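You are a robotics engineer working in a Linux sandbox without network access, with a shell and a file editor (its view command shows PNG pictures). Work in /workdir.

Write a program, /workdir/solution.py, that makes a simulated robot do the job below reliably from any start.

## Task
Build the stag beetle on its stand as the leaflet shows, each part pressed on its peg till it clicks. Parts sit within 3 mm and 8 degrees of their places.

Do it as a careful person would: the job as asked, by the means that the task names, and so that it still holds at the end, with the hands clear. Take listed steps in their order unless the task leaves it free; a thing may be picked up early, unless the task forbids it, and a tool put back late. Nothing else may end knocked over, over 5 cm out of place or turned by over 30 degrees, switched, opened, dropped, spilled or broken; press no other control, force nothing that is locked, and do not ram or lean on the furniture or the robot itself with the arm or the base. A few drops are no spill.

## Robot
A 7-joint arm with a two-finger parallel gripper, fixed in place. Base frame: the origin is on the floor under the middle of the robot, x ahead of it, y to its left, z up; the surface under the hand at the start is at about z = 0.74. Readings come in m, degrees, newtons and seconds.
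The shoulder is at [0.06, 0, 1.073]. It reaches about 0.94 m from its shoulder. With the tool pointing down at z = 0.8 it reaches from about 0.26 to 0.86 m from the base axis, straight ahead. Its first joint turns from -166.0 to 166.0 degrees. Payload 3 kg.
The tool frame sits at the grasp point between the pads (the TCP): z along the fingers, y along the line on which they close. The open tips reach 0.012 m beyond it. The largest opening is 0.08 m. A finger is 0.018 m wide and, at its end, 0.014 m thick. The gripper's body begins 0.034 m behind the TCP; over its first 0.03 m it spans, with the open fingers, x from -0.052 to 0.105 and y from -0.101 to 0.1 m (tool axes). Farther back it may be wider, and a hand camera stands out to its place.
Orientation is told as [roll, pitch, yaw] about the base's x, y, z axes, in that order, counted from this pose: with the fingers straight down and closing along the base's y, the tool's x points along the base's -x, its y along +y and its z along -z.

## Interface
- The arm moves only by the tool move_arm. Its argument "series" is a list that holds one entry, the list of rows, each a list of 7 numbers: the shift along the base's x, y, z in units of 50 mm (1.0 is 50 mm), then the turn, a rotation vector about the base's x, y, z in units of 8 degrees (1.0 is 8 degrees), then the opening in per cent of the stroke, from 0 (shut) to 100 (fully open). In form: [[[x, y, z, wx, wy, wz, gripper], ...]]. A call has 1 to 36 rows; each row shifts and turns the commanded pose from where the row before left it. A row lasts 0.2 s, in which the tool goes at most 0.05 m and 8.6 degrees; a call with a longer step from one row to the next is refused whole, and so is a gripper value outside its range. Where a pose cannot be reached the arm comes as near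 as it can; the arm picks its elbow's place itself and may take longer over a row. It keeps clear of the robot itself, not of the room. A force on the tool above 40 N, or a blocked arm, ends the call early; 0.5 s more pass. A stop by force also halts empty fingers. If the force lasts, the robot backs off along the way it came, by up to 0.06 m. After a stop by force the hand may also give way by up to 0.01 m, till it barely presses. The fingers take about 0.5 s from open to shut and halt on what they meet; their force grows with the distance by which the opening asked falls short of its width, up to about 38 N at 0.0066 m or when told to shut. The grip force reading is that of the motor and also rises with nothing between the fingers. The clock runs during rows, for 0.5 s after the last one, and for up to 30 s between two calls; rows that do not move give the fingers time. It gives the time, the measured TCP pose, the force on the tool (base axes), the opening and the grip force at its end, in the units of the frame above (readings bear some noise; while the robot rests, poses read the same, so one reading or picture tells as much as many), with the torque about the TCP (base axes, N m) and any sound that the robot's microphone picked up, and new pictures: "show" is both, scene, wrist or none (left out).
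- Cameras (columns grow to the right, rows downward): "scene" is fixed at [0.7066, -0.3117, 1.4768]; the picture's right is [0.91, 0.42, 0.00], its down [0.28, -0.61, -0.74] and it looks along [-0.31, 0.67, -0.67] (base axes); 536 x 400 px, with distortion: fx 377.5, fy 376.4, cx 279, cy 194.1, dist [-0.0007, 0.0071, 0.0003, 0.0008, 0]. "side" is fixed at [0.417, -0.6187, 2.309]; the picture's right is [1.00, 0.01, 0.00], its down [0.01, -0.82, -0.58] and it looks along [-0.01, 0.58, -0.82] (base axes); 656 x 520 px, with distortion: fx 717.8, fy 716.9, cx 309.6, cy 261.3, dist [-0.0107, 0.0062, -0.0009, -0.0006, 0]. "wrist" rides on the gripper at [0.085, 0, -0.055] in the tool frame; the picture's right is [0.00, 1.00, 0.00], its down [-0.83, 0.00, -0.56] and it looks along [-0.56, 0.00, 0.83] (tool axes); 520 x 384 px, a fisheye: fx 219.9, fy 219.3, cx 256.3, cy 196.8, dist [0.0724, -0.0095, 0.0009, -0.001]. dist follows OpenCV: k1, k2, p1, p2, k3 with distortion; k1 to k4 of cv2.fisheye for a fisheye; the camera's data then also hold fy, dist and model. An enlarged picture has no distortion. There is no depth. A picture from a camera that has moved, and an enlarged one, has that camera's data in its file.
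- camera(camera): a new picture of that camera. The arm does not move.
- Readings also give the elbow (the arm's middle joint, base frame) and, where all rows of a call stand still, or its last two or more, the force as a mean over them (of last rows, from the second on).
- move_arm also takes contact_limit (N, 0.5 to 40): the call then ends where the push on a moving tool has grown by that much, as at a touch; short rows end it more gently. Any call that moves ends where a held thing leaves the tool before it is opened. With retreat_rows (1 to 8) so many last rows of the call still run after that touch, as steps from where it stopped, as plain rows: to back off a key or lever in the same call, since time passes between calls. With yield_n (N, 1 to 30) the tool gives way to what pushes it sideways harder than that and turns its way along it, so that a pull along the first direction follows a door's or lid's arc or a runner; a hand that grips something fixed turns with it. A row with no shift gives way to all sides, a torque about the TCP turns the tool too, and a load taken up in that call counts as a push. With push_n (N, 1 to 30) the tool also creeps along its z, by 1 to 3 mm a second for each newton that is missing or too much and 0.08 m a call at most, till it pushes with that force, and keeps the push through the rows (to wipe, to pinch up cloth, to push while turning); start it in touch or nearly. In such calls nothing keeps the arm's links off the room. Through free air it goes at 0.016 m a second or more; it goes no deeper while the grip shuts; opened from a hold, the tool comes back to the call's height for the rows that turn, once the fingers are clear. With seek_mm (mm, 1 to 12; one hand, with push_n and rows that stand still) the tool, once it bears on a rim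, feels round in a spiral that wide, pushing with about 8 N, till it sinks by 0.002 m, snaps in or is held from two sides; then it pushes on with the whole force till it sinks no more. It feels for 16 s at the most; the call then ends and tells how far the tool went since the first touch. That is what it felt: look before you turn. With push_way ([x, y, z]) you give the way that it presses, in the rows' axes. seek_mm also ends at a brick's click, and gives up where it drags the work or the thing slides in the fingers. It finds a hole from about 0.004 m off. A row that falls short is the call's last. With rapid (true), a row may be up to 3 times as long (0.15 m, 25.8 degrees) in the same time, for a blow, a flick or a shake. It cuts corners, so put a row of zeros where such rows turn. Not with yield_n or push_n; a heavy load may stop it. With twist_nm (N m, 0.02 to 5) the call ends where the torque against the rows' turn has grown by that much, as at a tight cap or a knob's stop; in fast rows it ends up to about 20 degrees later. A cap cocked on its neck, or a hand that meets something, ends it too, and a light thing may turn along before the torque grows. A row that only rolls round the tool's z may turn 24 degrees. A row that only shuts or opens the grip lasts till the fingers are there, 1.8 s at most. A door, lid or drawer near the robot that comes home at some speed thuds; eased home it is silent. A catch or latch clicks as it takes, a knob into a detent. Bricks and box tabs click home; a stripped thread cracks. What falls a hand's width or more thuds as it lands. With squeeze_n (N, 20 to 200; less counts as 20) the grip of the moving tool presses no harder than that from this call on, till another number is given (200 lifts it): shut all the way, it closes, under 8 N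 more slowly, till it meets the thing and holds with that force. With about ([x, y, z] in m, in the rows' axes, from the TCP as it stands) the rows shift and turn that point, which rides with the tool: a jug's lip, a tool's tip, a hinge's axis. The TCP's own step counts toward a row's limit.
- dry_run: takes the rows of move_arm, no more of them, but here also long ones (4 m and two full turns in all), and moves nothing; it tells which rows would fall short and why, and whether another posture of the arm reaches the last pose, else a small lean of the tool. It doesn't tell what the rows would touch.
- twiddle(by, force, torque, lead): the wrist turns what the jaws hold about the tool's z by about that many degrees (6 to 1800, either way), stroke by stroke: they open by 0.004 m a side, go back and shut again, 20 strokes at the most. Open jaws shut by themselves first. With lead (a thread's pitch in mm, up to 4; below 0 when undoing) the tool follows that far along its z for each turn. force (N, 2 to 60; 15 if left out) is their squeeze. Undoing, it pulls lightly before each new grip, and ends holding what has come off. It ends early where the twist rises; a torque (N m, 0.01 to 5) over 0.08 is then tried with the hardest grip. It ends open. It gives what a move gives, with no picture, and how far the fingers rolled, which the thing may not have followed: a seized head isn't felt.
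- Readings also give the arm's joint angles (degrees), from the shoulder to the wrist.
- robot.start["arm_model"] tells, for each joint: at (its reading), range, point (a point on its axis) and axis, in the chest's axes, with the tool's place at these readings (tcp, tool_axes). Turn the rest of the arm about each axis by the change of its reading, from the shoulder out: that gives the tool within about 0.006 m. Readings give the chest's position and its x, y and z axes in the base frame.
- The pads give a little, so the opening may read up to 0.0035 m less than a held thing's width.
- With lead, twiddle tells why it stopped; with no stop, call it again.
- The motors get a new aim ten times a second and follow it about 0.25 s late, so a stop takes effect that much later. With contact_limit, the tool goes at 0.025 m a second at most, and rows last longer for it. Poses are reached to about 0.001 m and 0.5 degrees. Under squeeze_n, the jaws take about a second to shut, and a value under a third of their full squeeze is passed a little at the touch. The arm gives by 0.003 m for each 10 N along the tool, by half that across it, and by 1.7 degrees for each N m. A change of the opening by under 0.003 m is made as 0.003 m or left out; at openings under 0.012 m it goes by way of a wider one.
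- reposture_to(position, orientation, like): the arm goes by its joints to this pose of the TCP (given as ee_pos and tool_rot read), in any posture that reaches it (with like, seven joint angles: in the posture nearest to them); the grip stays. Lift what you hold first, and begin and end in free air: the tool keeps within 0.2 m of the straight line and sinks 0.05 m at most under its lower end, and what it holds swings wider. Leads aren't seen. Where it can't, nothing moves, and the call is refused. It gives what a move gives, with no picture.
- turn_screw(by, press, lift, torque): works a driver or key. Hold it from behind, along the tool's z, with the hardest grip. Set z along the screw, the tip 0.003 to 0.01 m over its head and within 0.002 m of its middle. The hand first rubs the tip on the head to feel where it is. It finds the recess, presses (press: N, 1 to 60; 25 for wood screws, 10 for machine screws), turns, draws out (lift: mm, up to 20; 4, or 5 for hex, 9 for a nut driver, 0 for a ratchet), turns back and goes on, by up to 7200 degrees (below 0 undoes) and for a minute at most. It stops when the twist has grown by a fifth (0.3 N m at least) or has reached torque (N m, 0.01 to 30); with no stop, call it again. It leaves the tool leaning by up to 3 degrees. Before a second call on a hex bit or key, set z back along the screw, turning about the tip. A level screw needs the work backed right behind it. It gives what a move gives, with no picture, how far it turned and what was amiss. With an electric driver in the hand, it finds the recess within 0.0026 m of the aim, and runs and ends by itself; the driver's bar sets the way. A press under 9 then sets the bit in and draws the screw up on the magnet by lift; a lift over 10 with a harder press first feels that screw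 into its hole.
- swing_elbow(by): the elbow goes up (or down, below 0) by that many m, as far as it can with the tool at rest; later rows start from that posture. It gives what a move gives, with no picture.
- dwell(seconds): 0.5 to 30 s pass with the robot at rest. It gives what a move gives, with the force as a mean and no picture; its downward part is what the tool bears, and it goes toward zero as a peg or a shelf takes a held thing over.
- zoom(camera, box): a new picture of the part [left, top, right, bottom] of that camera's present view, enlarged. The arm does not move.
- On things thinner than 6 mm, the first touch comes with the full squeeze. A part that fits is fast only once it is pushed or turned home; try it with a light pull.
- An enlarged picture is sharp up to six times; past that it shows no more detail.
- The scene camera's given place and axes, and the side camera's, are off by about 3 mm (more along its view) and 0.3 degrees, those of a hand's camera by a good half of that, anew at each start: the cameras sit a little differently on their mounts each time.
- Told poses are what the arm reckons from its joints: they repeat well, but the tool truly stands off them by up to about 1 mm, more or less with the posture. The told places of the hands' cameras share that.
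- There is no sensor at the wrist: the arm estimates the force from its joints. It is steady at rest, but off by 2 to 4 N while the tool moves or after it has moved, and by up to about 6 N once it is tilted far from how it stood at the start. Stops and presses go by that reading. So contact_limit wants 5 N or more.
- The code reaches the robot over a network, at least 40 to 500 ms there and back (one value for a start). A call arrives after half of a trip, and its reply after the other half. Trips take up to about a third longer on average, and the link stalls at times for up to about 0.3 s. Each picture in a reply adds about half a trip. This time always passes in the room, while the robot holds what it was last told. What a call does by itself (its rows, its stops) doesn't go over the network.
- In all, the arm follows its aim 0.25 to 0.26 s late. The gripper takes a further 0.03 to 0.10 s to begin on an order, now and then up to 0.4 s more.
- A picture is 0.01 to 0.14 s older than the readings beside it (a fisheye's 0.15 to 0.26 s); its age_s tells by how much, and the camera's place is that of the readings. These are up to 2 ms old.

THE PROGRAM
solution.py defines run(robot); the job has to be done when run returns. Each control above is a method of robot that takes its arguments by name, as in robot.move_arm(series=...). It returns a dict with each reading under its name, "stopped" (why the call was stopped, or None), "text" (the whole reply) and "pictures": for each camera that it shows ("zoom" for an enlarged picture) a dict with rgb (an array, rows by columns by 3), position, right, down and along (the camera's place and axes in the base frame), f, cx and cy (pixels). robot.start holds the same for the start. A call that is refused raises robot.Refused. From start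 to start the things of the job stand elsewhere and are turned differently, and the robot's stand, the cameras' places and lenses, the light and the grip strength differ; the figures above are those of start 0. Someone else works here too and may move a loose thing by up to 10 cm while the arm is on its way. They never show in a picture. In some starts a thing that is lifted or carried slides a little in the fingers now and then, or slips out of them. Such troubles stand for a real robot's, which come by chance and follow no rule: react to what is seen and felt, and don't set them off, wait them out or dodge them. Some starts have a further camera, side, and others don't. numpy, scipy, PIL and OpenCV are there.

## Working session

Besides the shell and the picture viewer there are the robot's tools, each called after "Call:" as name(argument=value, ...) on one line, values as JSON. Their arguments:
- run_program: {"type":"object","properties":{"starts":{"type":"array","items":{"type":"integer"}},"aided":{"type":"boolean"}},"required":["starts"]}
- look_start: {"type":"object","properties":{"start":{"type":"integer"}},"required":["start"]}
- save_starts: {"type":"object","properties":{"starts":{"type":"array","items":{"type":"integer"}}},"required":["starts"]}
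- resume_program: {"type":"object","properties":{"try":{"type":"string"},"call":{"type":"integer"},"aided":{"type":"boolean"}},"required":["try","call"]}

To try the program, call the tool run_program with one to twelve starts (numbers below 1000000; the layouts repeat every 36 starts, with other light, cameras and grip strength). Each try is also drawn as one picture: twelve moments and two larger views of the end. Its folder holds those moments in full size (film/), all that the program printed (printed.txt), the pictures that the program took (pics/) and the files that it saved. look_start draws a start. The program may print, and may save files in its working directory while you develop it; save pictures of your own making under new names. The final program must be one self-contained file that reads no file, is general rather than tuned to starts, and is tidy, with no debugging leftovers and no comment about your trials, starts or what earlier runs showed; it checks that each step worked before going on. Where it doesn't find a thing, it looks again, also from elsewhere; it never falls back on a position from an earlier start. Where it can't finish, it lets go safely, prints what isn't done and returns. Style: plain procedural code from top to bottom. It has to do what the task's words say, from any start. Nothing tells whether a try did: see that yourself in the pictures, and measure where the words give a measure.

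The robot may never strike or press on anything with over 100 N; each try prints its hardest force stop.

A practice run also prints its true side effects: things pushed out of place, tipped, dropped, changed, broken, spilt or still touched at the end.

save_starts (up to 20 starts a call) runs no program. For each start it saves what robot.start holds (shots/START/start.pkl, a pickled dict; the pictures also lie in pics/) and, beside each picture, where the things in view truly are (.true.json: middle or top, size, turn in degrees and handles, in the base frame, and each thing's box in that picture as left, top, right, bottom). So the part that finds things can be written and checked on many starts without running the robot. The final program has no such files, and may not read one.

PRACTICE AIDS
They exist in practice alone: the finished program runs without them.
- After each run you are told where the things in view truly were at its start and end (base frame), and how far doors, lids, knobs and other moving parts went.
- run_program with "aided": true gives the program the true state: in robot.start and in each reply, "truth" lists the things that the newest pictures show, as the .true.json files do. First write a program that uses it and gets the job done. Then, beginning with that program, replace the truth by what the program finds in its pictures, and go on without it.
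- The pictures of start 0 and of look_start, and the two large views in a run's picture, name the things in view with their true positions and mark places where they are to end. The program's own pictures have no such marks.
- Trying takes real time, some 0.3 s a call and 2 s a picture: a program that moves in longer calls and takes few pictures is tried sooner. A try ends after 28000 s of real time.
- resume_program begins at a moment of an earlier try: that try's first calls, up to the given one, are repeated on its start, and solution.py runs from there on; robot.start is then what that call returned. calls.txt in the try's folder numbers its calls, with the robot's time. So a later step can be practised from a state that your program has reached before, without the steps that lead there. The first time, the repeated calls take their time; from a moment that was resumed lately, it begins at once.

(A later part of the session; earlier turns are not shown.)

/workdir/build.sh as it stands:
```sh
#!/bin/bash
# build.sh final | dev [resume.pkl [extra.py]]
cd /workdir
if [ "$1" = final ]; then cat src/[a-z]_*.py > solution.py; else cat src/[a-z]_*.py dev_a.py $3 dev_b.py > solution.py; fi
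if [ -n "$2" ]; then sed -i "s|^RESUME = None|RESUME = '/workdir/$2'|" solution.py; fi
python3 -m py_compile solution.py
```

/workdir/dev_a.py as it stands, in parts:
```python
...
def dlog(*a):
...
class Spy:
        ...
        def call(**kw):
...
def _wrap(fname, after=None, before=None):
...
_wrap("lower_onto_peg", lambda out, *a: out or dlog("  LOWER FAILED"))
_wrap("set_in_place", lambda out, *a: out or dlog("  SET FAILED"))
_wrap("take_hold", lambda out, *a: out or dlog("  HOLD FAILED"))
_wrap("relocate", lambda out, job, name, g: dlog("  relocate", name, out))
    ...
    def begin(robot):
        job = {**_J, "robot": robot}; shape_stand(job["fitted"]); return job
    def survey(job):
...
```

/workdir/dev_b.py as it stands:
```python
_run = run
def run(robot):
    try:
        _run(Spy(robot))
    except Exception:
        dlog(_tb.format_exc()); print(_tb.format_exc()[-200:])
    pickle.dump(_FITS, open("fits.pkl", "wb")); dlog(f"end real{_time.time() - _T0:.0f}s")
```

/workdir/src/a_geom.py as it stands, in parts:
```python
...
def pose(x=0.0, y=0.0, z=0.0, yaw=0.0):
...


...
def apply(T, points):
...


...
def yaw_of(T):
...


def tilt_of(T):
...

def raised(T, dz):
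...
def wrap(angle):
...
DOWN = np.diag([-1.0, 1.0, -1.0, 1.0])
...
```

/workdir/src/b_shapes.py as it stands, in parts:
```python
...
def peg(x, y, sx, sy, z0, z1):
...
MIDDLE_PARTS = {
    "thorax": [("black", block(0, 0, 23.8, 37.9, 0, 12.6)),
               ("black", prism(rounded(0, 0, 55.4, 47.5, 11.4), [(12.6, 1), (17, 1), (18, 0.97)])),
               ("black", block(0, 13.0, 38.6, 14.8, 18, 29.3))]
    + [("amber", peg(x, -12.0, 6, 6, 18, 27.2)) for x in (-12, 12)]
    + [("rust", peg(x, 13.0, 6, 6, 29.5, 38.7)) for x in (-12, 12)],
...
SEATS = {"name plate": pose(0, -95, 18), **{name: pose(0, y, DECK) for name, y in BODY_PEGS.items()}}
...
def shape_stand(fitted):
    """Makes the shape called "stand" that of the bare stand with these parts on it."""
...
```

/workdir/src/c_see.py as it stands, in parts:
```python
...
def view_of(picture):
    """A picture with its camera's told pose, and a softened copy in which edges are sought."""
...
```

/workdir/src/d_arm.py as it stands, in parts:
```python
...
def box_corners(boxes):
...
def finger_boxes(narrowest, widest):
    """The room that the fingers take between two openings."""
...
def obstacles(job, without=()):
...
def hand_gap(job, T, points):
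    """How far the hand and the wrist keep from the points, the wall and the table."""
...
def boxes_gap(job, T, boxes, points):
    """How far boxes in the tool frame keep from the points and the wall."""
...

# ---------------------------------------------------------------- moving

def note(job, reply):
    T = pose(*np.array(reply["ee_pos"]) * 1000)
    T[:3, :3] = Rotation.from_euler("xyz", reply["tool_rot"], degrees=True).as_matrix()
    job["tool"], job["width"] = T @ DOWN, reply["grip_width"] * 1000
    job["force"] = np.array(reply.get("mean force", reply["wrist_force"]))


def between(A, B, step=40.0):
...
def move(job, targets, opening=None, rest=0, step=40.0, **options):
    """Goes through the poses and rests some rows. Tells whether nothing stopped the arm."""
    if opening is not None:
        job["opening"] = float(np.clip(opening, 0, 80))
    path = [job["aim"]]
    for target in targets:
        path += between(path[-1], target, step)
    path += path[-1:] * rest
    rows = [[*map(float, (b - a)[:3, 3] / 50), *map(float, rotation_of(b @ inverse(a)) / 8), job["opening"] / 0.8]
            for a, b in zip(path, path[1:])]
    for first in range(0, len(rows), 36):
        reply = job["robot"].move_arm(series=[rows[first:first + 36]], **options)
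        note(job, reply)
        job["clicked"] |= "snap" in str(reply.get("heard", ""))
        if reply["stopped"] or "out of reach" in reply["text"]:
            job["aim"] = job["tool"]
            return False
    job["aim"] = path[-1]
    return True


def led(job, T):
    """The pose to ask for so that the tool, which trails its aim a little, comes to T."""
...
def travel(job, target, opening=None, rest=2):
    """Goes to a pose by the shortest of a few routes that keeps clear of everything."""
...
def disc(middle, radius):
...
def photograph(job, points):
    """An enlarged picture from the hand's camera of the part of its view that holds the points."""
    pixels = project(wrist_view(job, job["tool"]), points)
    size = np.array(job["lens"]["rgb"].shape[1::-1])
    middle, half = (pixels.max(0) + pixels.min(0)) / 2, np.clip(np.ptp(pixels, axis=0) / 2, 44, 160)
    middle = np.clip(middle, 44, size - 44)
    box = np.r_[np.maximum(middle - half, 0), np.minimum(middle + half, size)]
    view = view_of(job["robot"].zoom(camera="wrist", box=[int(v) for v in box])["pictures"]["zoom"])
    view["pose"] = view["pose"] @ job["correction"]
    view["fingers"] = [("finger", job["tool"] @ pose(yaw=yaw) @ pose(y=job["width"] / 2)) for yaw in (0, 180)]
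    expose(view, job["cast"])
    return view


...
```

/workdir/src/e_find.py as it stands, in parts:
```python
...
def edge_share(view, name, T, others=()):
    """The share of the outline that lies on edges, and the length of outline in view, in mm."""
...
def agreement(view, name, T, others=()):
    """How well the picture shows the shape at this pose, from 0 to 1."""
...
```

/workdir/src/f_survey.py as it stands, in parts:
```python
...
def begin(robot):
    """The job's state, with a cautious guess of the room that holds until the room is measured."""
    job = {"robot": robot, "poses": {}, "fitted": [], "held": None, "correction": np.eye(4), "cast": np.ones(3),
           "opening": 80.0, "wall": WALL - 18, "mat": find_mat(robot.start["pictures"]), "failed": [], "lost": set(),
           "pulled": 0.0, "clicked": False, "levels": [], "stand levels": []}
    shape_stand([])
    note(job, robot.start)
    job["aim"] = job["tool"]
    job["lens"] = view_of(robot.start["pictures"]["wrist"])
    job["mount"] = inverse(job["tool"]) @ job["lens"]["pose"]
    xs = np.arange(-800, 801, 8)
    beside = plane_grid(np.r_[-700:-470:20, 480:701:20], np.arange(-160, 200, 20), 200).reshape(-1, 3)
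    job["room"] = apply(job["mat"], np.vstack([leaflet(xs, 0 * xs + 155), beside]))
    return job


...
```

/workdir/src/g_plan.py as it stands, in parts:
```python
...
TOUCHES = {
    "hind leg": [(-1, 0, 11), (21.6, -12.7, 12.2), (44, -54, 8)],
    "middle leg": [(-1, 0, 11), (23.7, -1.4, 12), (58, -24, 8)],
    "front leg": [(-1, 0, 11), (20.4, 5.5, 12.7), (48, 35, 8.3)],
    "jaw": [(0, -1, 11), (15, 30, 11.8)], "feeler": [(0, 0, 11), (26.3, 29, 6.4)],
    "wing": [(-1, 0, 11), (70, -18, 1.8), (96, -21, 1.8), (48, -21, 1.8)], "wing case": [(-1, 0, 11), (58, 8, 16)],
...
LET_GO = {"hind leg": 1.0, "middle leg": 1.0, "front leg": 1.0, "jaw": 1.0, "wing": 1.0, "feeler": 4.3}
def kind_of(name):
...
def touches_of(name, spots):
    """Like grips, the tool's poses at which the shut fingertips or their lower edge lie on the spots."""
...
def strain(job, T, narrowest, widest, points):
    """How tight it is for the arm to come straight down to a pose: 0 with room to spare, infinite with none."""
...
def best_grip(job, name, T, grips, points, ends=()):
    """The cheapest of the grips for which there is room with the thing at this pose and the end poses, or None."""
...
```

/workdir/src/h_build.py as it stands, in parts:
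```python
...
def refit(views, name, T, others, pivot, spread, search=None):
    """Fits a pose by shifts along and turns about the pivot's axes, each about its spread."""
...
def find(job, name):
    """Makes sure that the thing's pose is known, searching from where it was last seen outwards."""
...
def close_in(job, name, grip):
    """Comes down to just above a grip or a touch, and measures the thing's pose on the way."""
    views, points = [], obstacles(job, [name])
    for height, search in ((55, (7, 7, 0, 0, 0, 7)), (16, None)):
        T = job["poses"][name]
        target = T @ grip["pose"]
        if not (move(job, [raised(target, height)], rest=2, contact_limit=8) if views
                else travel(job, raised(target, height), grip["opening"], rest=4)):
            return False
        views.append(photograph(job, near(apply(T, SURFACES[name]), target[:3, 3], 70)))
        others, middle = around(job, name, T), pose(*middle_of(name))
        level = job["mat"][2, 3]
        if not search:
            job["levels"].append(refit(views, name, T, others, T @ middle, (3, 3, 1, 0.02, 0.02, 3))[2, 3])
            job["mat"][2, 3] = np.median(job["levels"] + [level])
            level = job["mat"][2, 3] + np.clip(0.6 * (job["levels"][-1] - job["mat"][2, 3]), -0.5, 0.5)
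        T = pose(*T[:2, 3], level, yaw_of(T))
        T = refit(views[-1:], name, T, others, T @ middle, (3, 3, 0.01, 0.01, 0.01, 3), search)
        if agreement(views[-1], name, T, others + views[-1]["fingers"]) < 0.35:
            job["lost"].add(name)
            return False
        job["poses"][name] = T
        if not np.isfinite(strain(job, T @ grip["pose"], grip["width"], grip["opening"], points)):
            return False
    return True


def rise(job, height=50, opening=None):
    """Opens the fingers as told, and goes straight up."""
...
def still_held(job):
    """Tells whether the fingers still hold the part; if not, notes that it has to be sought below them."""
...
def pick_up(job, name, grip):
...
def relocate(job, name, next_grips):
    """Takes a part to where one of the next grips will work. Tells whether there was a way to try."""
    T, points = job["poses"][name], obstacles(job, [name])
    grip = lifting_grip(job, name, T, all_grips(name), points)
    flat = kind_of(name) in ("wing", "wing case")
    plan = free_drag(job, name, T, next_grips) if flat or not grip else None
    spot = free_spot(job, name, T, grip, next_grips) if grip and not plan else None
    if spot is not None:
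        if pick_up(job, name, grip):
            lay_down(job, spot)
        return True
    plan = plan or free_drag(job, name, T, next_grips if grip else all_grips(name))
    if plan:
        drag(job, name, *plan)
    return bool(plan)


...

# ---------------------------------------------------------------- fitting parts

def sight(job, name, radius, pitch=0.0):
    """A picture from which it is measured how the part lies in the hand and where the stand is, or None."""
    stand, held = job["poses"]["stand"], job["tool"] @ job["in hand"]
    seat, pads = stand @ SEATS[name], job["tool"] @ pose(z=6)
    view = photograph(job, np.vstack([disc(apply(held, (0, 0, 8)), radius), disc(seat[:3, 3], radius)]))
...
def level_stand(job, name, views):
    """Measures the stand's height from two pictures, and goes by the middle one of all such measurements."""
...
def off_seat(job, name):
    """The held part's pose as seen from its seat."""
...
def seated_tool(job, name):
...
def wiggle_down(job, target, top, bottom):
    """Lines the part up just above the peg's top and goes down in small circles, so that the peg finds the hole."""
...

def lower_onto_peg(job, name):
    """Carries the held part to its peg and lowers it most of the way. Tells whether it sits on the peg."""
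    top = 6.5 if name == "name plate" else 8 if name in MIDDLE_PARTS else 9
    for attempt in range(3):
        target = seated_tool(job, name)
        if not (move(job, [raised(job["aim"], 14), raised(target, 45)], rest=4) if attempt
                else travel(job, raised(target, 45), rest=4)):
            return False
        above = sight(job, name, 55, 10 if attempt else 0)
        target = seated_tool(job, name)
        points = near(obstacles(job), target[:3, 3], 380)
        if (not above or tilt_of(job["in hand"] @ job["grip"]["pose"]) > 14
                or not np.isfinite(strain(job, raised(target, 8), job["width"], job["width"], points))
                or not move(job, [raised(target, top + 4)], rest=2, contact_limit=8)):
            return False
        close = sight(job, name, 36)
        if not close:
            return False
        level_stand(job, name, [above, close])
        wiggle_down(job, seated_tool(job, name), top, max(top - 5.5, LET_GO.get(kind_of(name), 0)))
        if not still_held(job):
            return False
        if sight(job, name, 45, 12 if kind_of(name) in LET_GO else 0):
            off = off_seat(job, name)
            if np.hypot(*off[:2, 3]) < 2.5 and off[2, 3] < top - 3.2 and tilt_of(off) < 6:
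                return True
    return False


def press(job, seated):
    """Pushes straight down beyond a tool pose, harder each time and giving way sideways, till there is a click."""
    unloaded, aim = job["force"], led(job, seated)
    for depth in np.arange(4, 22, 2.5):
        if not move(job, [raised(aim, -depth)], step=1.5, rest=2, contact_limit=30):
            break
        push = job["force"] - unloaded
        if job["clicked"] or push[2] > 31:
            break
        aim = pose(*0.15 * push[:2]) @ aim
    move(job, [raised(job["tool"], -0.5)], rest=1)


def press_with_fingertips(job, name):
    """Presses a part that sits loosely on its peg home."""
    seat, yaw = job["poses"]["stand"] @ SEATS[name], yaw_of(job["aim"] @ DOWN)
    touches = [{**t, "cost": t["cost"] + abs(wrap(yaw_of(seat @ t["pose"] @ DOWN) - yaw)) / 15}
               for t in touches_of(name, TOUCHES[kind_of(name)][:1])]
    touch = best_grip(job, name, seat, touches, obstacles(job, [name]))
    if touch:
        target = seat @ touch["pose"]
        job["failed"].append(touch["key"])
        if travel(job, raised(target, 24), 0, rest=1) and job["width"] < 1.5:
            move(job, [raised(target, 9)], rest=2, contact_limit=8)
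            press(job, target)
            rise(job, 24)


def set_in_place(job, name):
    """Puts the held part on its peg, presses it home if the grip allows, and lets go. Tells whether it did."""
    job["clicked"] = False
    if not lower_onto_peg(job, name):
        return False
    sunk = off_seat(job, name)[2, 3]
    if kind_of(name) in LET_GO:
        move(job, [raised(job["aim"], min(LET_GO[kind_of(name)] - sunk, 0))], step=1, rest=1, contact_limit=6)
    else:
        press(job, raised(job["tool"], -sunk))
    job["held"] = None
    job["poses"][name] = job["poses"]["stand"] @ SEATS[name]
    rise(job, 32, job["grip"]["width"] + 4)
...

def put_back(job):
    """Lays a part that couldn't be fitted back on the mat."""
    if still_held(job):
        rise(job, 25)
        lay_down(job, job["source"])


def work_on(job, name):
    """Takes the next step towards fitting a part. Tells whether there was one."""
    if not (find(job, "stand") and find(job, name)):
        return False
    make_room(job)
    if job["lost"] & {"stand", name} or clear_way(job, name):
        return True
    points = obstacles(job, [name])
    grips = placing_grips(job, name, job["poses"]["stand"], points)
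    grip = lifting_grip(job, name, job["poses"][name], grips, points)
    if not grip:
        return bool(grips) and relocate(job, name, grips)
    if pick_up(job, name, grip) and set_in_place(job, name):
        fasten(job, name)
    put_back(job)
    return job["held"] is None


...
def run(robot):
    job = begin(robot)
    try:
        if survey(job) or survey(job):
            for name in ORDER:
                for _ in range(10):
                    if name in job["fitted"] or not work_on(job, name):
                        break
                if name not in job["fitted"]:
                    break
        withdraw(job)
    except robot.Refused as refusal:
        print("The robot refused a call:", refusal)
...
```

Call:
resume_program(try="024_start0", call=346, aided=true)

```text
start 0: the program ran to its end; ended at 735 s after 47 calls; force stops 0; side effects: beetle head is still touched; picture: runs/027_start0/film.png
truly, at the start (base frame, m): beetle stand middle [0.375, 0.421, 0.762], turned -46.0 degrees; beetle abdomen middle [0.602, 0.143, 0.751], turned 125.0 degrees; beetle thorax middle [0.085, 0.627, 0.759], turned -55.0 degrees; neck shield middle [0.778, 0.36, 0.754], turned -4.0 degrees; beetle head middle [0.011, 0.684, 0.752], turned 142.0 degrees; name plate middle [0.732, 0.197, 0.747], turned 129.0 degrees; left front leg middle [0.315, 0.544, 0.746], turned -37.0 degrees; left middle leg middle [0.189, 0.582, 0.746], turned -51.0 degrees; left hind leg middle [0.222, 0.47, 0.746], turned -75.0 degrees; left jaw middle [0.253, 0.714, 0.746], turned -138.0 degrees; left feeler middle [0.23, 0.649, 0.746], turned -45.0 degrees; left wing middle [0.362, 0.624, 0.745], turned -44.0 degrees; left wing case middle [0.137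, 0.769, 0.748], turned -148.0 degrees; right front leg middle [0.516, 0.374, 0.746], turned -54.0 degrees; right middle leg middle [0.528, 0.213, 0.746], turned -36.0 degrees; right hind leg middle [0.445, 0.249, 0.746], turned -6.0 degrees
truly, at the end (base frame, m): beetle stand middle [0.374, 0.42, 0.765], turned -46.0 degrees; beetle abdomen middle [0.339, 0.386, 0.789], turned -46.0 degrees; beetle thorax middle [0.379, 0.425, 0.798], turned -46.0 degrees; neck shield middle [0.778, 0.36, 0.754], turned -4.0 degrees; beetle head middle [0.434, 0.478, 0.793], turned -46.0 degrees; name plate middle [0.732, 0.197, 0.747], turned 129.0 degrees; left front leg middle [0.396, 0.515, 0.786], turned -46.0 degrees; left middle leg middle [0.326, 0.464, 0.784], turned -46.0 degrees; left hind leg middle [0.301, 0.421, 0.783], turned -46.0 degrees; left jaw middle [0.451, 0.521, 0.787], turned -46.0 degrees; left feeler middle [0.415, 0.516, 0.786], turned -46.0 degrees; left wing middle [0.362, 0.624, 0.745], turned -44.0 degrees; left wing case middle [0.137, 0.769, 0.748], turned -148.0 degrees; right front leg middle [0.47, 0.438, 0.786], turned -46.0 degrees; right middle leg middle [0.416, 0.37, 0.784], turned -46.0 degrees; right hind leg middle [0.371, 0.347, 0.783], turned -46.0 degrees
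free [-0.8, -0.4, 9.9] [1.0, 1.0, -0.0] False
z3.5 [-0.3, 0.5, 6.1] [2.0, 1.0, 6.0] False
z1.5 [-0.4, 0.7, 5.6] [2.0, -0.0, 10.0] False
z0 [-0.3, 0.8, 4.6] [3.0, -0.0, 10.0] False
z-1.5 [-0.2, 0.9, 4.4] [3.0, -1.0, 12.0] False
z-3 [-0.2, 0.8, 3.9] [3.0, -2.0, 15.0] False
z-4.5 [-0.2, 0.6, -0.2] [2.0, -1.0, 12.0] True
z-6 [-0.2, 0.6, -0.2] [2.0, -2.0, 15.0] True
z-7.5 [-0.2, 0.6, -0.3] [2.0, -4.0, 18.0] True
z-9 [-0.2, 0.6, -0.4] [3.0, -5.0, 22.0] True
z-10.5 [-0.2, 0.6, -0.4] [3.0, -6.0, 24.0] True
z-12 [-0.2, 0.6, -0.5] [3.0, -8.0, 28.0] True
z-13.5 [-0.2, 0.7, -0.5] [3.0, -9.0, 31.0] True
z-6 [-0.2, 0.7, -0.6] [2.0, -3.0, 16.0] True
z0 [-0.2, 0.6, -0.6] [2.0, 3.0, 3.0] True
z2 [-0.2, 0.5, -0.6] [1.0, 5.0, -1.0] True
z4 [-0.3, -0.9, 0.0] [3.0, 2.0, -5.0] True
z6 [0.1, -0.7, 2.4] [1.0, -2.0, -6.0] True
z8 [0.2, -1.2, 4.6] [2.0, -1.0, -7.0] True
 0)))
    ~~~~~~~~~~~^^^^^^^^^^^^^^^^^^^^^^^^^^^^^^^^^^^^^^^^^^^^^^^^^^^^^^^^^^^^^^^^^^^^^^^^^^^^^^^^
  File "solution.py", line 1745, in wiggle_down
    raise RuntimeError("done")
RuntimeError: done
```

```bash
cd /workdir
python3 - <<'E'
import re
p='/workdir/src/d_arm.py'; s=open(p).read()
s=s.replace('''    job["force"] = np.array(reply.get("mean force", reply["wrist_force"]))
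''','''    job["force"] = np.array(reply.get("mean force", reply["wrist_force"]))
    job["clicked"] |= "snap" in str(reply.get("heard", ""))
''').replace('''        job["clicked"] |= "snap" in str(reply.get("heard", ""))
        if reply''','''        if reply''')
s=s.replace('''    view = view_of(job["robot"].zoom(camera="wrist", box=[int(v) for v in box])["pictures"]["zoom"])
''','''    reply = job["robot"].zoom(camera="wrist", box=[int(v) for v in box])
    job["clicked"] |= "snap" in str(reply.get("heard", ""))
    view = view_of(reply["pictures"]["zoom"])
''')
s=s.replace('''# ---------------------------------------------------------------- moving
''','''def has_room(job, T, narrowest, widest, points):
    fingers = finger_boxes(narrowest, widest)
    beside = points[points[:, 2] > apply(T, box_corners(fingers))[:, 2].min() + 1]
    return boxes_gap(job, T, fingers, beside) > 0 and hand_gap(job, T, points) > 1


# ---------------------------------------------------------------- moving
''')
open(p,'w').write(s)

p='/workdir/src/h_build.py'; s=open(p).read()
s=s.replace('''if not np.isfinite(strain(job, T @ grip["pose"], grip["width"], grip["opening"], points)):''','''if not has_room(job, T @ grip["pose"], grip["width"], grip["opening"], points):''')
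a=s.index('def lower_onto_peg'); b=s.index('def put_back')
s=s[:a]+'''def press(job, seated):
    """Pushes straight down beyond a tool pose, harder each time and giving way sideways, till there is a click."""
    unloaded, aim = job["force"] * (1, 1, 0), led(job, seated)
    for depth in np.arange(2, 22, 2.5):
        if not move(job, [raised(aim, -depth)], step=1.5, rest=3, contact_limit=30):
            break
        push = job["force"] - unloaded
        if job["clicked"] or push[2] > 31:
            break
        aim = pose(*0.15 * push[:2]) @ aim
    move(job, [raised(job["tool"], -0.5)], rest=1)


def lower_onto_peg(job, name):
    """Carries the held part to its peg and lowers it, pressing if the grip allows. Tells whether it's on the peg."""
    top = 6.5 if name == "name plate" else 8 if name in MIDDLE_PARTS else 9
    let_go = LET_GO.get(kind_of(name))
    for attempt in range(4):
        target = seated_tool(job, name)
        if not (move(job, [raised(job["aim"], 14), raised(target, 45)], rest=4) if attempt
                else travel(job, raised(target, 45), rest=4)):
            return False
        above = sight(job, name, 55, 10 if attempt else 0)
        target = seated_tool(job, name)
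        if (not above or tilt_of(job["in hand"] @ job["grip"]["pose"]) > 14
                or not has_room(job, raised(target, 6), job["width"], job["width"], obstacles(job))
                or not move(job, [raised(target, top + 4)], rest=2, contact_limit=8)):
            return False
        close = sight(job, name, 36)
        if not close:
            return False
        level_stand(job, name, [above, close])
        aside = pose(yaw=yaw_of(target @ DOWN))[:3, :2] @ FEELING[job["misses"] % len(FEELING)]
        wiggle_down(job, pose(*aside) @ seated_tool(job, name), top, max(top - 5.5, let_go or 0))
        if not still_held(job):
            return False
        seen = sight(job, name, 45, 12 if let_go else 0)
        off = off_seat(job, name)
        if seen and np.hypot(*off[:2, 3]) < 3 and tilt_of(off) < 6:
            if not let_go:
                press(job, raised(job["tool"], -off[2, 3]))
            if job["clicked"] or off_seat(job, name)[2, 3] < top - 3.2:
                return True
        job["misses"] += 1
    return False


def set_in_place(job, name):
    """Puts the held part on its peg and lets go of it."""
    job["clicked"] = False
    if lower_onto_peg(job, name) or job["clicked"]:
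        lower = LET_GO.get(kind_of(name), np.inf) - off_seat(job, name)[2, 3]
        if lower < 0:
            move(job, [raised(job["aim"], lower)], step=1, rest=1, contact_limit=6)
        width, points = job["grip"]["width"], obstacles(job)
        play = next((d for d in (9, 7) if has_room(job, job["tool"], width, width + d + 1, points)), 4)
        job["held"], job["on peg"] = None, name
        job["poses"][name] = job["poses"]["stand"] @ SEATS[name]
        rise(job, 32, width + play)


def seen_on_peg(job, name):
    """Tells whether a picture from where the hand is shows the part on its peg."""
    stand = job["poses"]["stand"]
    seat = stand @ SEATS[name]
    view = photograph(job, disc(apply(seat, (0, 0, 8)), 50))
    stand = refit([view], "stand", stand, [(name, seat)], seat, (2, 2, 0.01, 0.01, 0.01, 1), (4, 4, 0, 0, 0, 2))
    if edge_share(view, "stand", stand, [(name, seat), *view["fingers"]])[0] > 0.4:
        job["poses"]["stand"] = pose(*stand[:2, 3], job["poses"]["stand"][2, 3], yaw_of(stand))
    seat, tilt = job["poses"]["stand"] @ SEATS[name], 0.1 if job["clicked"] else 5
    scene = [("stand", job["poses"]["stand"])]
    T = refit([view], name, seat, scene, seat, (1, 1, 0.2 * tilt, tilt, tilt, 1), (1, 1, 0.3 * tilt, tilt, tilt, 1))
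    job["poses"][name] = seat
    return agreement(view, name, T, scene + view["fingers"]) > 0.3


def press_with_fingertips(job, name):
    """Presses a part that sits loosely on its peg home."""
    seat, yaw = job["poses"][name], yaw_of(job["aim"] @ DOWN)
    touches = [{**t, "cost": t["cost"] + abs(wrap(yaw_of(seat @ t["pose"] @ DOWN) - yaw)) / 15}
               for t in touches_of(name, TOUCHES[kind_of(name)][:1])]
    touch = best_grip(job, name, seat, touches, obstacles(job, [name]))
    if touch:
        target = seat @ touch["pose"]
        job["failed"].append(touch["key"])
        if travel(job, raised(target, 24), 0, rest=1):
            move(job, [raised(target, 9)], rest=2, contact_limit=8)
            press(job, target)
            rise(job, 32)


def fasten(job, name):
    """Counts the part on its peg as fitted if it has clicked, and else presses it or finds that it isn't there."""
    there = seen_on_peg(job, name)
    if not there:
        move(job, [], 0, rest=1)
    if not there and job["width"] > 1.5:
        job["held"], job["on peg"] = name, None
        del job["poses"][name]
    elif not job["clicked"] and (there or job["misses"] % 2 == 0):
        press_with_fingertips(job, name)
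        job["misses"] += not job["clicked"]
    elif not job["clicked"]:
        job["on peg"] = None
        job["lost"].add(name)
    if job["clicked"] and job["on peg"]:
        job["on peg"] = None
        del job["poses"][name]
        job["fitted"].append(name)
        shape_stand(job["fitted"])


'''+s[b:]
s=s.replace('''    if not (find(job, "stand") and find(job, name)):
        return False
''','''    if job["on peg"]:
        fasten(job, name)
        put_back(job)
        return job["held"] is None
    if not (find(job, "stand") and find(job, name)):
        return False
''').replace('''    if pick_up(job, name, grip) and set_in_place(job, name):
        fasten(job, name)
''','''    if pick_up(job, name, grip):
        set_in_place(job, name)
''').replace('''                for _ in range(10):''','''                job["misses"] = 0
                for _ in range(16):''')
s=s.replace('''# ---------------------------------------------------------------- fitting parts
''','''# ---------------------------------------------------------------- fitting parts

# Where to feel for a peg after each miss, ahead of and beside the place that the pictures give.
FEELING = [(0, 0), (0, 0), (1.5, 0), (-1.5, 0), (0, 0), (0, 1.5), (0, -1.5)]

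''')
open(p,'w').write(s)
p='/workdir/src/f_survey.py'; s=open(p).read()
s=s.replace('''"clicked": False, "levels"''','''"clicked": False, "on peg": None, "misses": 0, "levels"''')
open(p,'w').write(s)
p='/workdir/dev_b.py'; s=open(p).read()
s=s.replace('''_wrap("set_in_place", lambda out, *a: out or dlog("  SET FAILED"))\n''','''_wrap("seen_on_peg", lambda out, *a: out or dlog("  NOT SEEN ON PEG"))\n''')
s=s.replace('job = {**_J, "robot": robot}','job = {"on peg": None, "misses": 0, **_J, "robot": robot}')
open(p,'w').write(s)
E
./build.sh dev runs/024_start0/job346.pkl
```

```text
(no output)
```

Call:
resume_program(try="024_start0", call=346, aided=true)

```text
start 0: the program ran to its end; ended at 643 s after 0 calls; force stops 0; side effects: none; picture: runs/028_start0/film.png
truly, at the start (base frame, m): beetle stand middle [0.375, 0.421, 0.762], turned -46.0 degrees; beetle abdomen middle [0.602, 0.143, 0.751], turned 125.0 degrees; beetle thorax middle [0.085, 0.627, 0.759], turned -55.0 degrees; neck shield middle [0.778, 0.36, 0.754], turned -4.0 degrees; beetle head middle [0.011, 0.684, 0.752], turned 142.0 degrees; name plate middle [0.732, 0.197, 0.747], turned 129.0 degrees; left front leg middle [0.315, 0.544, 0.746], turned -37.0 degrees; left middle leg middle [0.189, 0.582, 0.746], turned -51.0 degrees; left hind leg middle [0.222, 0.47, 0.746], turned -75.0 degrees; left jaw middle [0.253, 0.714, 0.746], turned -138.0 degrees; left feeler middle [0.23, 0.649, 0.746], turned -45.0 degrees; left wing middle [0.362, 0.624, 0.745], turned -44.0 degrees; left wing case middle [0.137, 0.769, 0.748], turned -148.0 degrees; right front leg middle [0.516, 0.374, 0.746], turned -54.0 degrees; right middle leg middle [0.528, 0.213, 0.746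], turned -36.0 degrees; right hind leg middle [0.445, 0.249, 0.746], turned -6.0 degrees
truly, at the end (base frame, m): beetle stand middle [0.375, 0.421, 0.762], turned -46.0 degrees; beetle abdomen middle [0.34, 0.388, 0.787], turned -46.0 degrees; beetle thorax middle [0.38, 0.426, 0.796], turned -46.0 degrees; neck shield middle [0.778, 0.36, 0.754], turned -4.0 degrees; beetle head middle [0.015, 0.682, 0.752], turned 163.0 degrees; name plate middle [0.732, 0.197, 0.747], turned 129.0 degrees; left front leg middle [0.398, 0.516, 0.782], turned -46.0 degrees; left middle leg middle [0.327, 0.465, 0.782], turned -46.0 degrees; left hind leg middle [0.302, 0.422, 0.782], turned -46.0 degrees; left jaw middle [0.452, 0.522, 0.782], turned -46.0 degrees; left feeler middle [0.417, 0.517, 0.782], turned -46.0 degrees; left wing middle [0.362, 0.624, 0.745], turned -44.0 degrees; left wing case middle [0.137, 0.769, 0.748], turned -148.0 degrees; right front leg middle [0.471, 0.44, 0.782], turned -46.0 degrees; right middle leg middle [0.417, 0.371, 0.782], turned -46.0 degrees; right hind leg middle [0.373, 0.348, 0.782], turned -46.0 degrees
          ~~~~~~~^^^^^^^^^^^
  File "solution.py", line 1739, in wrapped
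    out = f(*a, **k)
  File "solution.py", line 1653, in work_on
    if job["on peg"]:
       ~~~^^^^^^^^^^
KeyError: 'on peg'
```

```bash
cd /workdir && python3 tr.py runs/028_start0 | cut -c1-600
```

```text
head #346:
Traceback (most recent call last): File "solution.py", line 1778, in run
KeyError: 'on peg'
end real0s
```

```bash
cd /workdir && grep -n 'job = ' dev_a.py dev_b.py; sed -i 's/job = {\*\*_J, "robot": robot}/job = {"on peg": None, "misses": 0, **_J, "robot": robot}/' dev_a.py dev_b.py; sed -i 's/_wrap("set_in_place", lambda out, \*a: out or dlog("  SET FAILED"))/_wrap("seen_on_peg", lambda out, *a: out or dlog("  NOT SEEN ON PEG"))/' dev_a.py dev_b.py; sed -i 's|print(_tb.format_exc()\[-[0-9]*:\])|print(_tb.format_exc()[-200:])|' dev_a.py dev_b.py; grep -c "SEEN ON" dev_a.py dev_b.py; ./build.sh dev runs/024_start0/job346.pkl
```

```text
dev_a.py:74:        job = {**_J, "robot": robot}; shape_stand(job["fitted"]); return job
dev_a.py:1
dev_b.py:0
```

Call:
resume_program(try="024_start0", call=346, aided=true)

```text
start 0: the program ran to its end; ended at 1242 s after 342 calls; force stops 0; side effects: none; picture: runs/029_start0/film.png
truly, at the start (base frame, m): beetle stand middle [0.375, 0.421, 0.762], turned -46.0 degrees; beetle abdomen middle [0.602, 0.143, 0.751], turned 125.0 degrees; beetle thorax middle [0.085, 0.627, 0.759], turned -55.0 degrees; neck shield middle [0.778, 0.36, 0.754], turned -4.0 degrees; beetle head middle [0.011, 0.684, 0.752], turned 142.0 degrees; name plate middle [0.732, 0.197, 0.747], turned 129.0 degrees; left front leg middle [0.315, 0.544, 0.746], turned -37.0 degrees; left middle leg middle [0.189, 0.582, 0.746], turned -51.0 degrees; left hind leg middle [0.222, 0.47, 0.746], turned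 -75.0 degrees; left jaw middle [0.253, 0.714, 0.746], turned -138.0 degrees; left feeler middle [0.23, 0.649, 0.746], turned -45.0 degrees; left wing middle [0.362, 0.624, 0.745], turned -44.0 degrees; left wing case middle [0.137, 0.769, 0.748], turned -148.0 degrees; right front leg middle [0.516, 0.374, 0.746], turned -54.0 degrees; right middle leg middle [0.528, 0.213, 0.746], turned -36.0 degrees; right hind leg middle [0.445, 0.249, 0.746], turned -6.0 degrees
truly, at the end (base frame, m): beetle stand middle [0.375, 0.421, 0.762], turned -46.0 degrees; beetle abdomen middle [0.34, 0.387, 0.787], turned -46.0 degrees; beetle thorax middle [0.381, 0.426, 0.796], turned -46.0 degrees; neck shield middle [0.41, 0.455, 0.79], turned -44.0 degrees; beetle head middle [0.435, 0.479, 0.788], turned -45.0 degrees; name plate middle [0.306, 0.354, 0.766], turned -45.0 degrees; left front leg middle [0.397, 0.516, 0.782], turned -46.0 degrees; left middle leg middle [0.327, 0.464, 0.782], turned -46.0 degrees; left hind leg middle [0.302, 0.421, 0.782], turned -46.0 degrees; left jaw middle [0.452, 0.522, 0.782], turned -46.0 degrees; left feeler middle [0.416, 0.517, 0.782], turned -46.0 degrees; left wing middle [0.313, 0.455, 0.8], turned -46.0 degrees; left wing case middle [0.354, 0.485, 0.814], turned -47.0 degrees; right front leg middle [0.471, 0.44, 0.782], turned -46.0 degrees; right middle leg middle [0.417, 0.371, 0.782], turned -46.0 degrees; right hind leg middle [0.373, 0.348, 0.782], turned -46.0 degrees
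Not fitted: right wing case
```

```bash
cd /workdir && python3 tr.py runs/029_start0 | cut -c1-600
```

```text
head #346: take(h180 l24 c12) look HOLD FAILED
head #352: take(h0 l8 c4) z1.09/0.74 rel[0.5,0.3,6.2] p-0.0 s.94/.68 snap13.0
head #371:
neck shield #372: drag(h0 l-20 c20) relocate neck shield True
neck shield #380: take(h90 l-16 c8) z0.81/0.83 #394:contact@wiggle_down z0.81/0.9 rel[0.7,-0.0,4.8] p0.5 s.91/.74 snap20.0
neck shield #415:
name plate #416: take(h270 l8 c4) z0.08/0.94 rel[-0.1,1.0,1.2] p-0.0 s.93/.84 snap23.0
name plate #437:
left wing #438: drag(h0 l0 c0) relocate left wing True
left wing #447: take(h175 l8 c26) #455: 1: the held thing left the tool; the commanded pose is @travel TRAVEL FAILED LOWER FAILED
left wing #455 lost['left wing']: look take(h175 l8 c26) look HOLD FAILED
left wing #465: take(h175 l8 c26) look HOLD FAILED
left wing #473: take(h175 l8 c26) z0.17/1.1 rel[0.5,0.2,3.4] p0.5 s.82/.65
left wing #491: snap22.0
right wing #500: drag(h1 l-20 c20) relocate right wing True
right wing #508: take(h5 l8 c27) z0.55/1.1 rel[-0.1,0.2,3.0] p0.3 s.80/.69
right wing #526: snap22.0
left wing case #535: take(h180 l8 c9) z0.03/1.05 rel[0.0,0.2,2.5] p6.8 s.89/.60 snap22.0
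left wing case #557:
right wing case #558: take(h0 l0 c5) look HOLD FAILED
right wing case #566: take(h0 l0 c5) look HOLD FAILED
right wing case #574: take(h0 l0 c5) look HOLD FAILED
right wing case #582: take(h0 l0 c5) look HOLD FAILED
right wing case #590: take(h0 l0 c5) look HOLD FAILED
right wing case #598: take(h0 l0 c5) look HOLD FAILED
right wing case #606: take(h0 l0 c5) look HOLD FAILED
right wing case #614: take(h0 l0 c5) look HOLD FAILED
right wing case #622: take(h0 l0 c5) look HOLD FAILED
right wing case #630: take(h0 l0 c5) look HOLD FAILED
right wing case #638: take(h0 l0 c5) look HOLD FAILED
right wing case #646: take(h0 l0 c5) look HOLD FAILED
right wing case #654: take(h0 l0 c5) look HOLD FAILED
right wing case #662: take(h0 l0 c5) look HOLD FAILED
right wing case #670: take(h0 l0 c5) look HOLD FAILED
right wing case #678: take(h0 l0 c5) look HOLD FAILED
end real587s
```

```bash
cd /workdir && python3 tr.py runs/029_start0 346 351 -f | cut -c1-200;  python3 tr.py runs/029_start0 447 480 -f | cut -c1-200; python3 tr.py runs/029_start0 535 573 -f | cut -c1-200
```

```text
#347  travel<close_in r30 t652 p[5.1,684.4,825.7] F[0.0,0.0,0.0] w44.5 q[75,42,17,99,19,35,88]
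    fit0 head [-0.63,-0.82,0.0] [-0.0,0.0,0.7] share 0.39
#349  rise<back_off r1 t653 p[5.0,684.3,825.6] F[0.0,0.0,0.0] w44.5
#350  rise<back_off r2 t654 p[5.7,684.0,875.2] F[2.0,-2.0,-1.0] w44.5
#351  travel<look_at r5 t656 p[53.6,669.6,945.8] F[0.0,-1.0,0.0] w44.5 q[68,28,19,103,22,47,86]
#447  rise<drag r2 t860 p[283.7,600.2,801.5] F[2.0,-2.0,0.0] w0.0
  relocate left wing True
== left wing real243s lost[] call447
  take_hold: left wing (-20, 2.2, 174.8) lean8 cost26 at[-163.0, 32.0, 5.0]
#448  travel<close_in r22 t865 p[357.5,566.4,811.1] F[1.0,-1.0,-0.0] w16.0 q[44,40,21,102,-30,46,-47]
    fit55 left wing [-1.78,2.73,-0.0] [0.0,-0.0,1.7] share 0.82
#450  close_in<take_hold r3 c8 t868 p[358.8,570.3,771.5] F[0.0,-3.0,1.0] w16.0
    fit56 left wing [-0.07,-0.05,-0.2] [0.0,0.0,0.0] share 0.76
    fit57 left wing [-0.01,-0.11,0.0] [0.0,-0.0,0.1] share 0.76
#452  take_hold<pick_up r6 c8 t870 p[357.7,570.8,756.9] F[2.0,-2.0,-1.0] w16.0
#453  take_hold<pick_up r1 t871 p[357.7,570.7,756.9] F[2.0,-3.0,-1.0] w5.4 [left wing (318,581,746,-42,0)]
#454  rise<pick_up r1 t872 p[357.7,570.3,787.1] F[2.0,-2.0,2.0] w7.0 [left wing (318,581,766,-42,11)]
#455  travel<lower_onto_peg r11 t873 p[357.4,570.6,795.9] F[2.0,-1.0,2.0] w0.0 q[44,42,21,100,-31,45,-48] STOP stopped in row 1: the held thing left the tool; the commanded pose is  [left wing (326,57
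  TRAVEL FAILED
  LOWER FAILED
== left wing real253s lost['left wing'] call455
#456  travel<look_at r7 t875 p[281.8,618.3,944.0] F[1.0,-2.0,2.0] w0.0 q[59,37,21,85,-33,79,-41]
  look_over lost []
  take_hold: left wing (-20, 2.2, 174.8) lean8 cost26 at[-156.0, 39.0, 6.0]
#458  travel<close_in r9 t878 p[365.9,566.9,811.6] F[2.0,-1.0,0.0] w16.0 q[43,41,21,101,-30,46,-49]
    fit58 left wing [0.09,-0.21,-0.0] [0.0,0.0,-0.2] share 0.78
#460  close_in<take_hold r3 c8 t881 p[365.8,567.1,772.7] F[2.0,-1.0,-0.0] w16.0
    fit59 left wing [-0.16,-0.02,-0.25] [-0.0,0.0,0.0] share 0.67
    fit60 left wing [-0.16,-0.02,-0.0] [0.0,-0.0,0.0] share 0.68
#462  rise<back_off r1 t883 p[365.9,567.1,772.7] F[2.0,-1.0,-0.0] w16.0
#463  rise<back_off r2 t884 p[366.1,566.4,822.9] F[2.0,-2.0,1.0] w16.0
#464  travel<look_at r6 t886 p[292.5,615.5,944.2] F[1.0,-0.0,-0.0] w16.0 q[58,36,21,85,-34,78,-41]
  look_over lost []
  HOLD FAILED
== left wing real263s lost[] call465
  take_hold: left wing (-20, 2.2, 174.8) lean8 cost26 at[-156.0, 39.0, 6.0]
#466  travel<close_in r8 t889 p[365.7,567.5,811.5] F[3.0,-0.0,-0.0] w16.0 q[43,41,21,101,-31,46,-48]
    fit61 left wing [0.11,-0.13,-0.0] [0.0,0.0,-0.1] share 0.78
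#468  close_in<take_hold r3 c8 t892 p[366.0,566.8,773.5] F[2.0,-1.0,2.0] w16.0
    fit62 left wing [-0.24,-0.07,-0.45] [-0.0,0.0,0.1] share 0.68
    fit63 left wing [-0.2,-0.13,-0.0] [0.0,0.0,0.0] share 0.68
#470  rise<back_off r1 t893 p[366.0,566.8,773.5] F[2.0,-1.0,2.0] w16.0
#471  rise<back_off r2 t894 p[365.9,566.6,822.5] F[1.0,-2.0,2.0] w16.0
#472  travel<look_at r6 t896 p[292.3,615.5,944.6] F[1.0,-2.0,2.0] w16.0 q[58,37,21,84,-34,79,-41]
  look_over lost []
  HOLD FAILED
== left wing real271s lost[] call473
  take_hold: left wing (-20, 2.2, 174.8) lean8 cost26 at[-156.0, 39.0, 6.0]
#474  travel<close_in r8 t899 p[365.7,567.8,812.1] F[2.0,-1.0,1.0] w16.0 q[42,41,22,101,-31,46,-48]
    fit64 left wing [0.2,-0.07,-0.0] [0.0,0.0,-0.1] share 0.79
#476  close_in<take_hold r3 c8 t902 p[366.2,567.3,772.7] F[1.0,-1.0,2.0] w16.0
    fit65 left wing [-0.18,-0.1,-0.38] [0.0,0.0,0.1] share 0.70
    fit66 left wing [-0.17,-0.24,-0.0] [-0.0,0.0,0.0] share 0.69
#478  take_hold<pick_up r6 c8 t904 p[365.3,567.0,757.3] F[1.0,0.0,1.0] w16.0
#479  take_hold<pick_up r1 t905 p[365.4,567.0,757.3] F[1.0,-0.0,1.0] w5.4
#480  rise<pick_up r1 t906 p[365.2,566.8,787.6] F[2.0,-1.0,-2.0] w5.4 [left wing (326,576,776,-43,0)]
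#535  rise<press_with_fingertips r1 t1017 p[383.5,411.4,850.2] F[1.0,0.0,-0.0] w0.0
== left wing case real410s lost[] call535
  take_hold: left wing case (0.5, 0, 180) lean8 cost9 at[-426.0, 41.0, 8.0]
#536  travel<close_in r16 t1021 p[92.9,750.8,811.2] F[-1.0,0.0,1.0] w23.0 q[78,59,11,63,-4,61,55]
    fit93 left wing case [-0.03,0.19,-0.0] [0.0,-0.0,-0.4] share 0.78
#538  close_in<take_hold r3 c8 t1024 p[92.9,751.0,771.8] F[1.0,1.0,1.0] w23.0
    fit94 left wing case [-0.23,-0.31,-0.48] [0.0,-0.0,0.2] share 0.83
    fit95 left wing case [-0.11,-0.48,-0.0] [0.0,0.0,0.3] share 0.86
#540  take_hold<pick_up r6 c8 t1026 p[91.7,750.9,756.7] F[2.0,-2.0,0.0] w23.0
#541  take_hold<pick_up r1 t1027 p[91.6,751.0,756.8] F[2.0,-1.0,0.0] w13.4
#542  rise<pick_up r1 t1028 p[91.8,749.8,785.8] F[1.0,-2.0,-0.0] w13.4 [left wing case (137,768,777,-148,0)]
#543  travel<lower_onto_peg r18 t1032 p[383.3,444.4,867.6] F[1.0,-1.0,-0.0] w13.1 q[33,20,21,125,-25,39,-59] [left wing case (356,485,852,-46,7)]
    fit96 left wing case [1.22,-0.29,0.0] [-0.0,0.0,-0.0] share 0.48
    fit97 left wing case [-0.11,-0.37,0.9] [0.1,6.9,0.1] share 0.93
    fit98 stand [-0.05,-0.14,0.0] [-0.0,-0.0,-0.3] share 0.64
    sight True rel[2.2,1.7,44.1][0.2,-7.0,-0.0] grip[-0.5,-0.5,1.9][0.2,6.8,0.1]
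#545  lower_onto_peg<set_in_place r3 c8 t1036 p[383.4,443.7,837.2] F[1.0,-1.0,-0.0] w13.1 [left wing case (355,485,828,-46,0)]
    fit99 left wing case [0.06,-0.31,0.0] [0.0,0.0,-0.6] share 0.84
    fit100 stand [-0.07,0.41,0.0] [-0.0,-0.0,0.0] share 0.64
    sight True rel[0.8,1.2,13.6][0.2,-0.1,0.4] grip[-0.4,-0.8,1.9][0.2,6.8,-0.5]
    fit101 stand [0.36,-0.02,0.49] [-0.0,-0.0,0.0] share 0.64
    fit102 stand [0.03,-0.05,0.0] [-0.0,-0.0,-0.0] share 0.63
    levels 740.03 740.51 stand 741.05 740.57
#547  wiggle_down<lower_onto_peg r4 c6 t1038 p[382.1,442.9,834.7] F[1.0,-0.0,-0.0] w13.1 [left wing case (354,485,825,-47,0)]
#548  wiggle_down<lower_onto_peg r3 c6 t1040 p[382.1,442.9,834.7] F[0.0,-0.0,-0.0] w13.1
#549  wiggle_down<lower_onto_peg r32 c12 t1047 p[382.2,443.7,826.1] F[1.0,-1.0,0.0] w13.1 [left wing case (354,485,816,-47,1)]
    fit103 left wing case [0.24,0.36,0.0] [0.0,0.0,0.6] share 0.89
    fit104 stand [0.13,-0.2,0.0] [-0.0,-0.0,-0.1] share 0.60
    sight True rel[0.0,0.2,2.5][0.2,-0.1,-0.6] grip[-0.2,-0.4,1.9][0.2,6.8,0.1]
#551  press<lower_onto_peg r7 c30 t1050 p[382.2,443.7,824.5] F[0.0,-4.0,7.0] w13.1
#552  press<lower_onto_peg r5 c30 t1051 p[382.2,443.7,824.5] F[-1.0,-5.0,12.0] w13.1
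#553  press<lower_onto_peg r5 c30 t1053 p[382.1,443.7,824.4] F[0.0,-3.0,15.0] w13.1
#554  press<lower_onto_peg r5 c30 t1055 p[381.8,443.5,823.5] F[-1.0,-5.0,22.0] w13.1 HEARD snap [left wing case (354,485,814,-47,0)]
#555  press<lower_onto_peg r2 t1056 p[381.9,443.5,823.6] F[-1.0,-1.0,2.0] w13.1
#556  rise<set_in_place r1 t1057 p[383.0,443.0,823.0] F[2.0,-2.0,2.0] w23.0
#557  rise<set_in_place r1 t1058 p[382.6,443.3,855.3] F[1.0,-3.0,0.0] w23.0
== left wing case real468s lost[] call557
    fit105 stand [0.1,0.45,0.0] [-0.0,-0.0,0.0] share 0.61
    fit106 left wing case [0.0,-0.12,-0.0] [-0.0,-0.0,-0.6] share 0.94
== right wing case real469s lost[] call558
  take_hold: right wing case (-0.5, 0, 0) lean0 cost5 at[307.0, 107.0, 8.0]
#559  travel<close_in r17 t1063 p[744.7,268.1,810.8] F[2.0,-1.0,-0.0] w23.0 q[9,53,16,77,-16,51,-105]
    fit107 right wing case [-0.76,0.01,-0.0] [-0.0,-0.0,0.1] share 0.85
#561  close_in<take_hold r3 c8 t1066 p[745.3,267.5,771.4] F[2.0,-3.0,-1.0] w23.0
    fit108 right wing case [0.23,0.04,-0.22] [0.0,-0.0,-0.1] share 0.73
    fit109 right wing case [0.18,0.19,-0.0] [0.0,-0.0,-0.2] share 0.71
#563  rise<back_off r1 t1067 p[745.3,267.6,771.4] F[3.0,-3.0,-1.0] w23.0
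#564  rise<back_off r2 t1068 p[745.2,268.1,821.1] F[2.0,-2.0,-0.0] w23.0
#565  travel<look_at r9 t1070 p[652.1,300.2,944.1] F[1.0,-1.0,2.0] w23.0 q[12,22,14,114,-43,26,-114]
  look_over lost []
  HOLD FAILED
== right wing case real477s lost[] call566
  take_hold: right wing case (-0.5, 0, 0) lean0 cost5 at[307.0, 106.0, 8.0]
#567  travel<close_in r11 t1074 p[745.0,267.8,810.5] F[0.0,-2.0,1.0] w23.0 q[8,53,16,77,-17,51,-106]
    fit110 right wing case [-0.67,0.07,-0.0] [0.0,-0.0,0.0] share 0.83
#569  close_in<take_hold r3 c8 t1077 p[745.3,267.3,771.5] F[1.0,-1.0,0.0] w23.0
    fit111 right wing case [0.56,-0.17,-0.67] [0.0,-0.0,-0.3] share 0.73
    fit112 right wing case [0.33,-0.23,-0.0] [0.0,-0.0,-0.4] share 0.73
#571  rise<back_off r1 t1078 p[745.3,267.3,771.5] F[1.0,-1.0,0.0] w23.0
#572  rise<back_off r2 t1079 p[744.6,267.0,821.0] F[2.0,-2.0,-0.0] w23.0
#573  travel<look_at r9 t1082 p[651.8,299.9,943.5] F[1.0,-1.0,2.0] w23.0 q[14,22,13,115,-42,26,-114]
```

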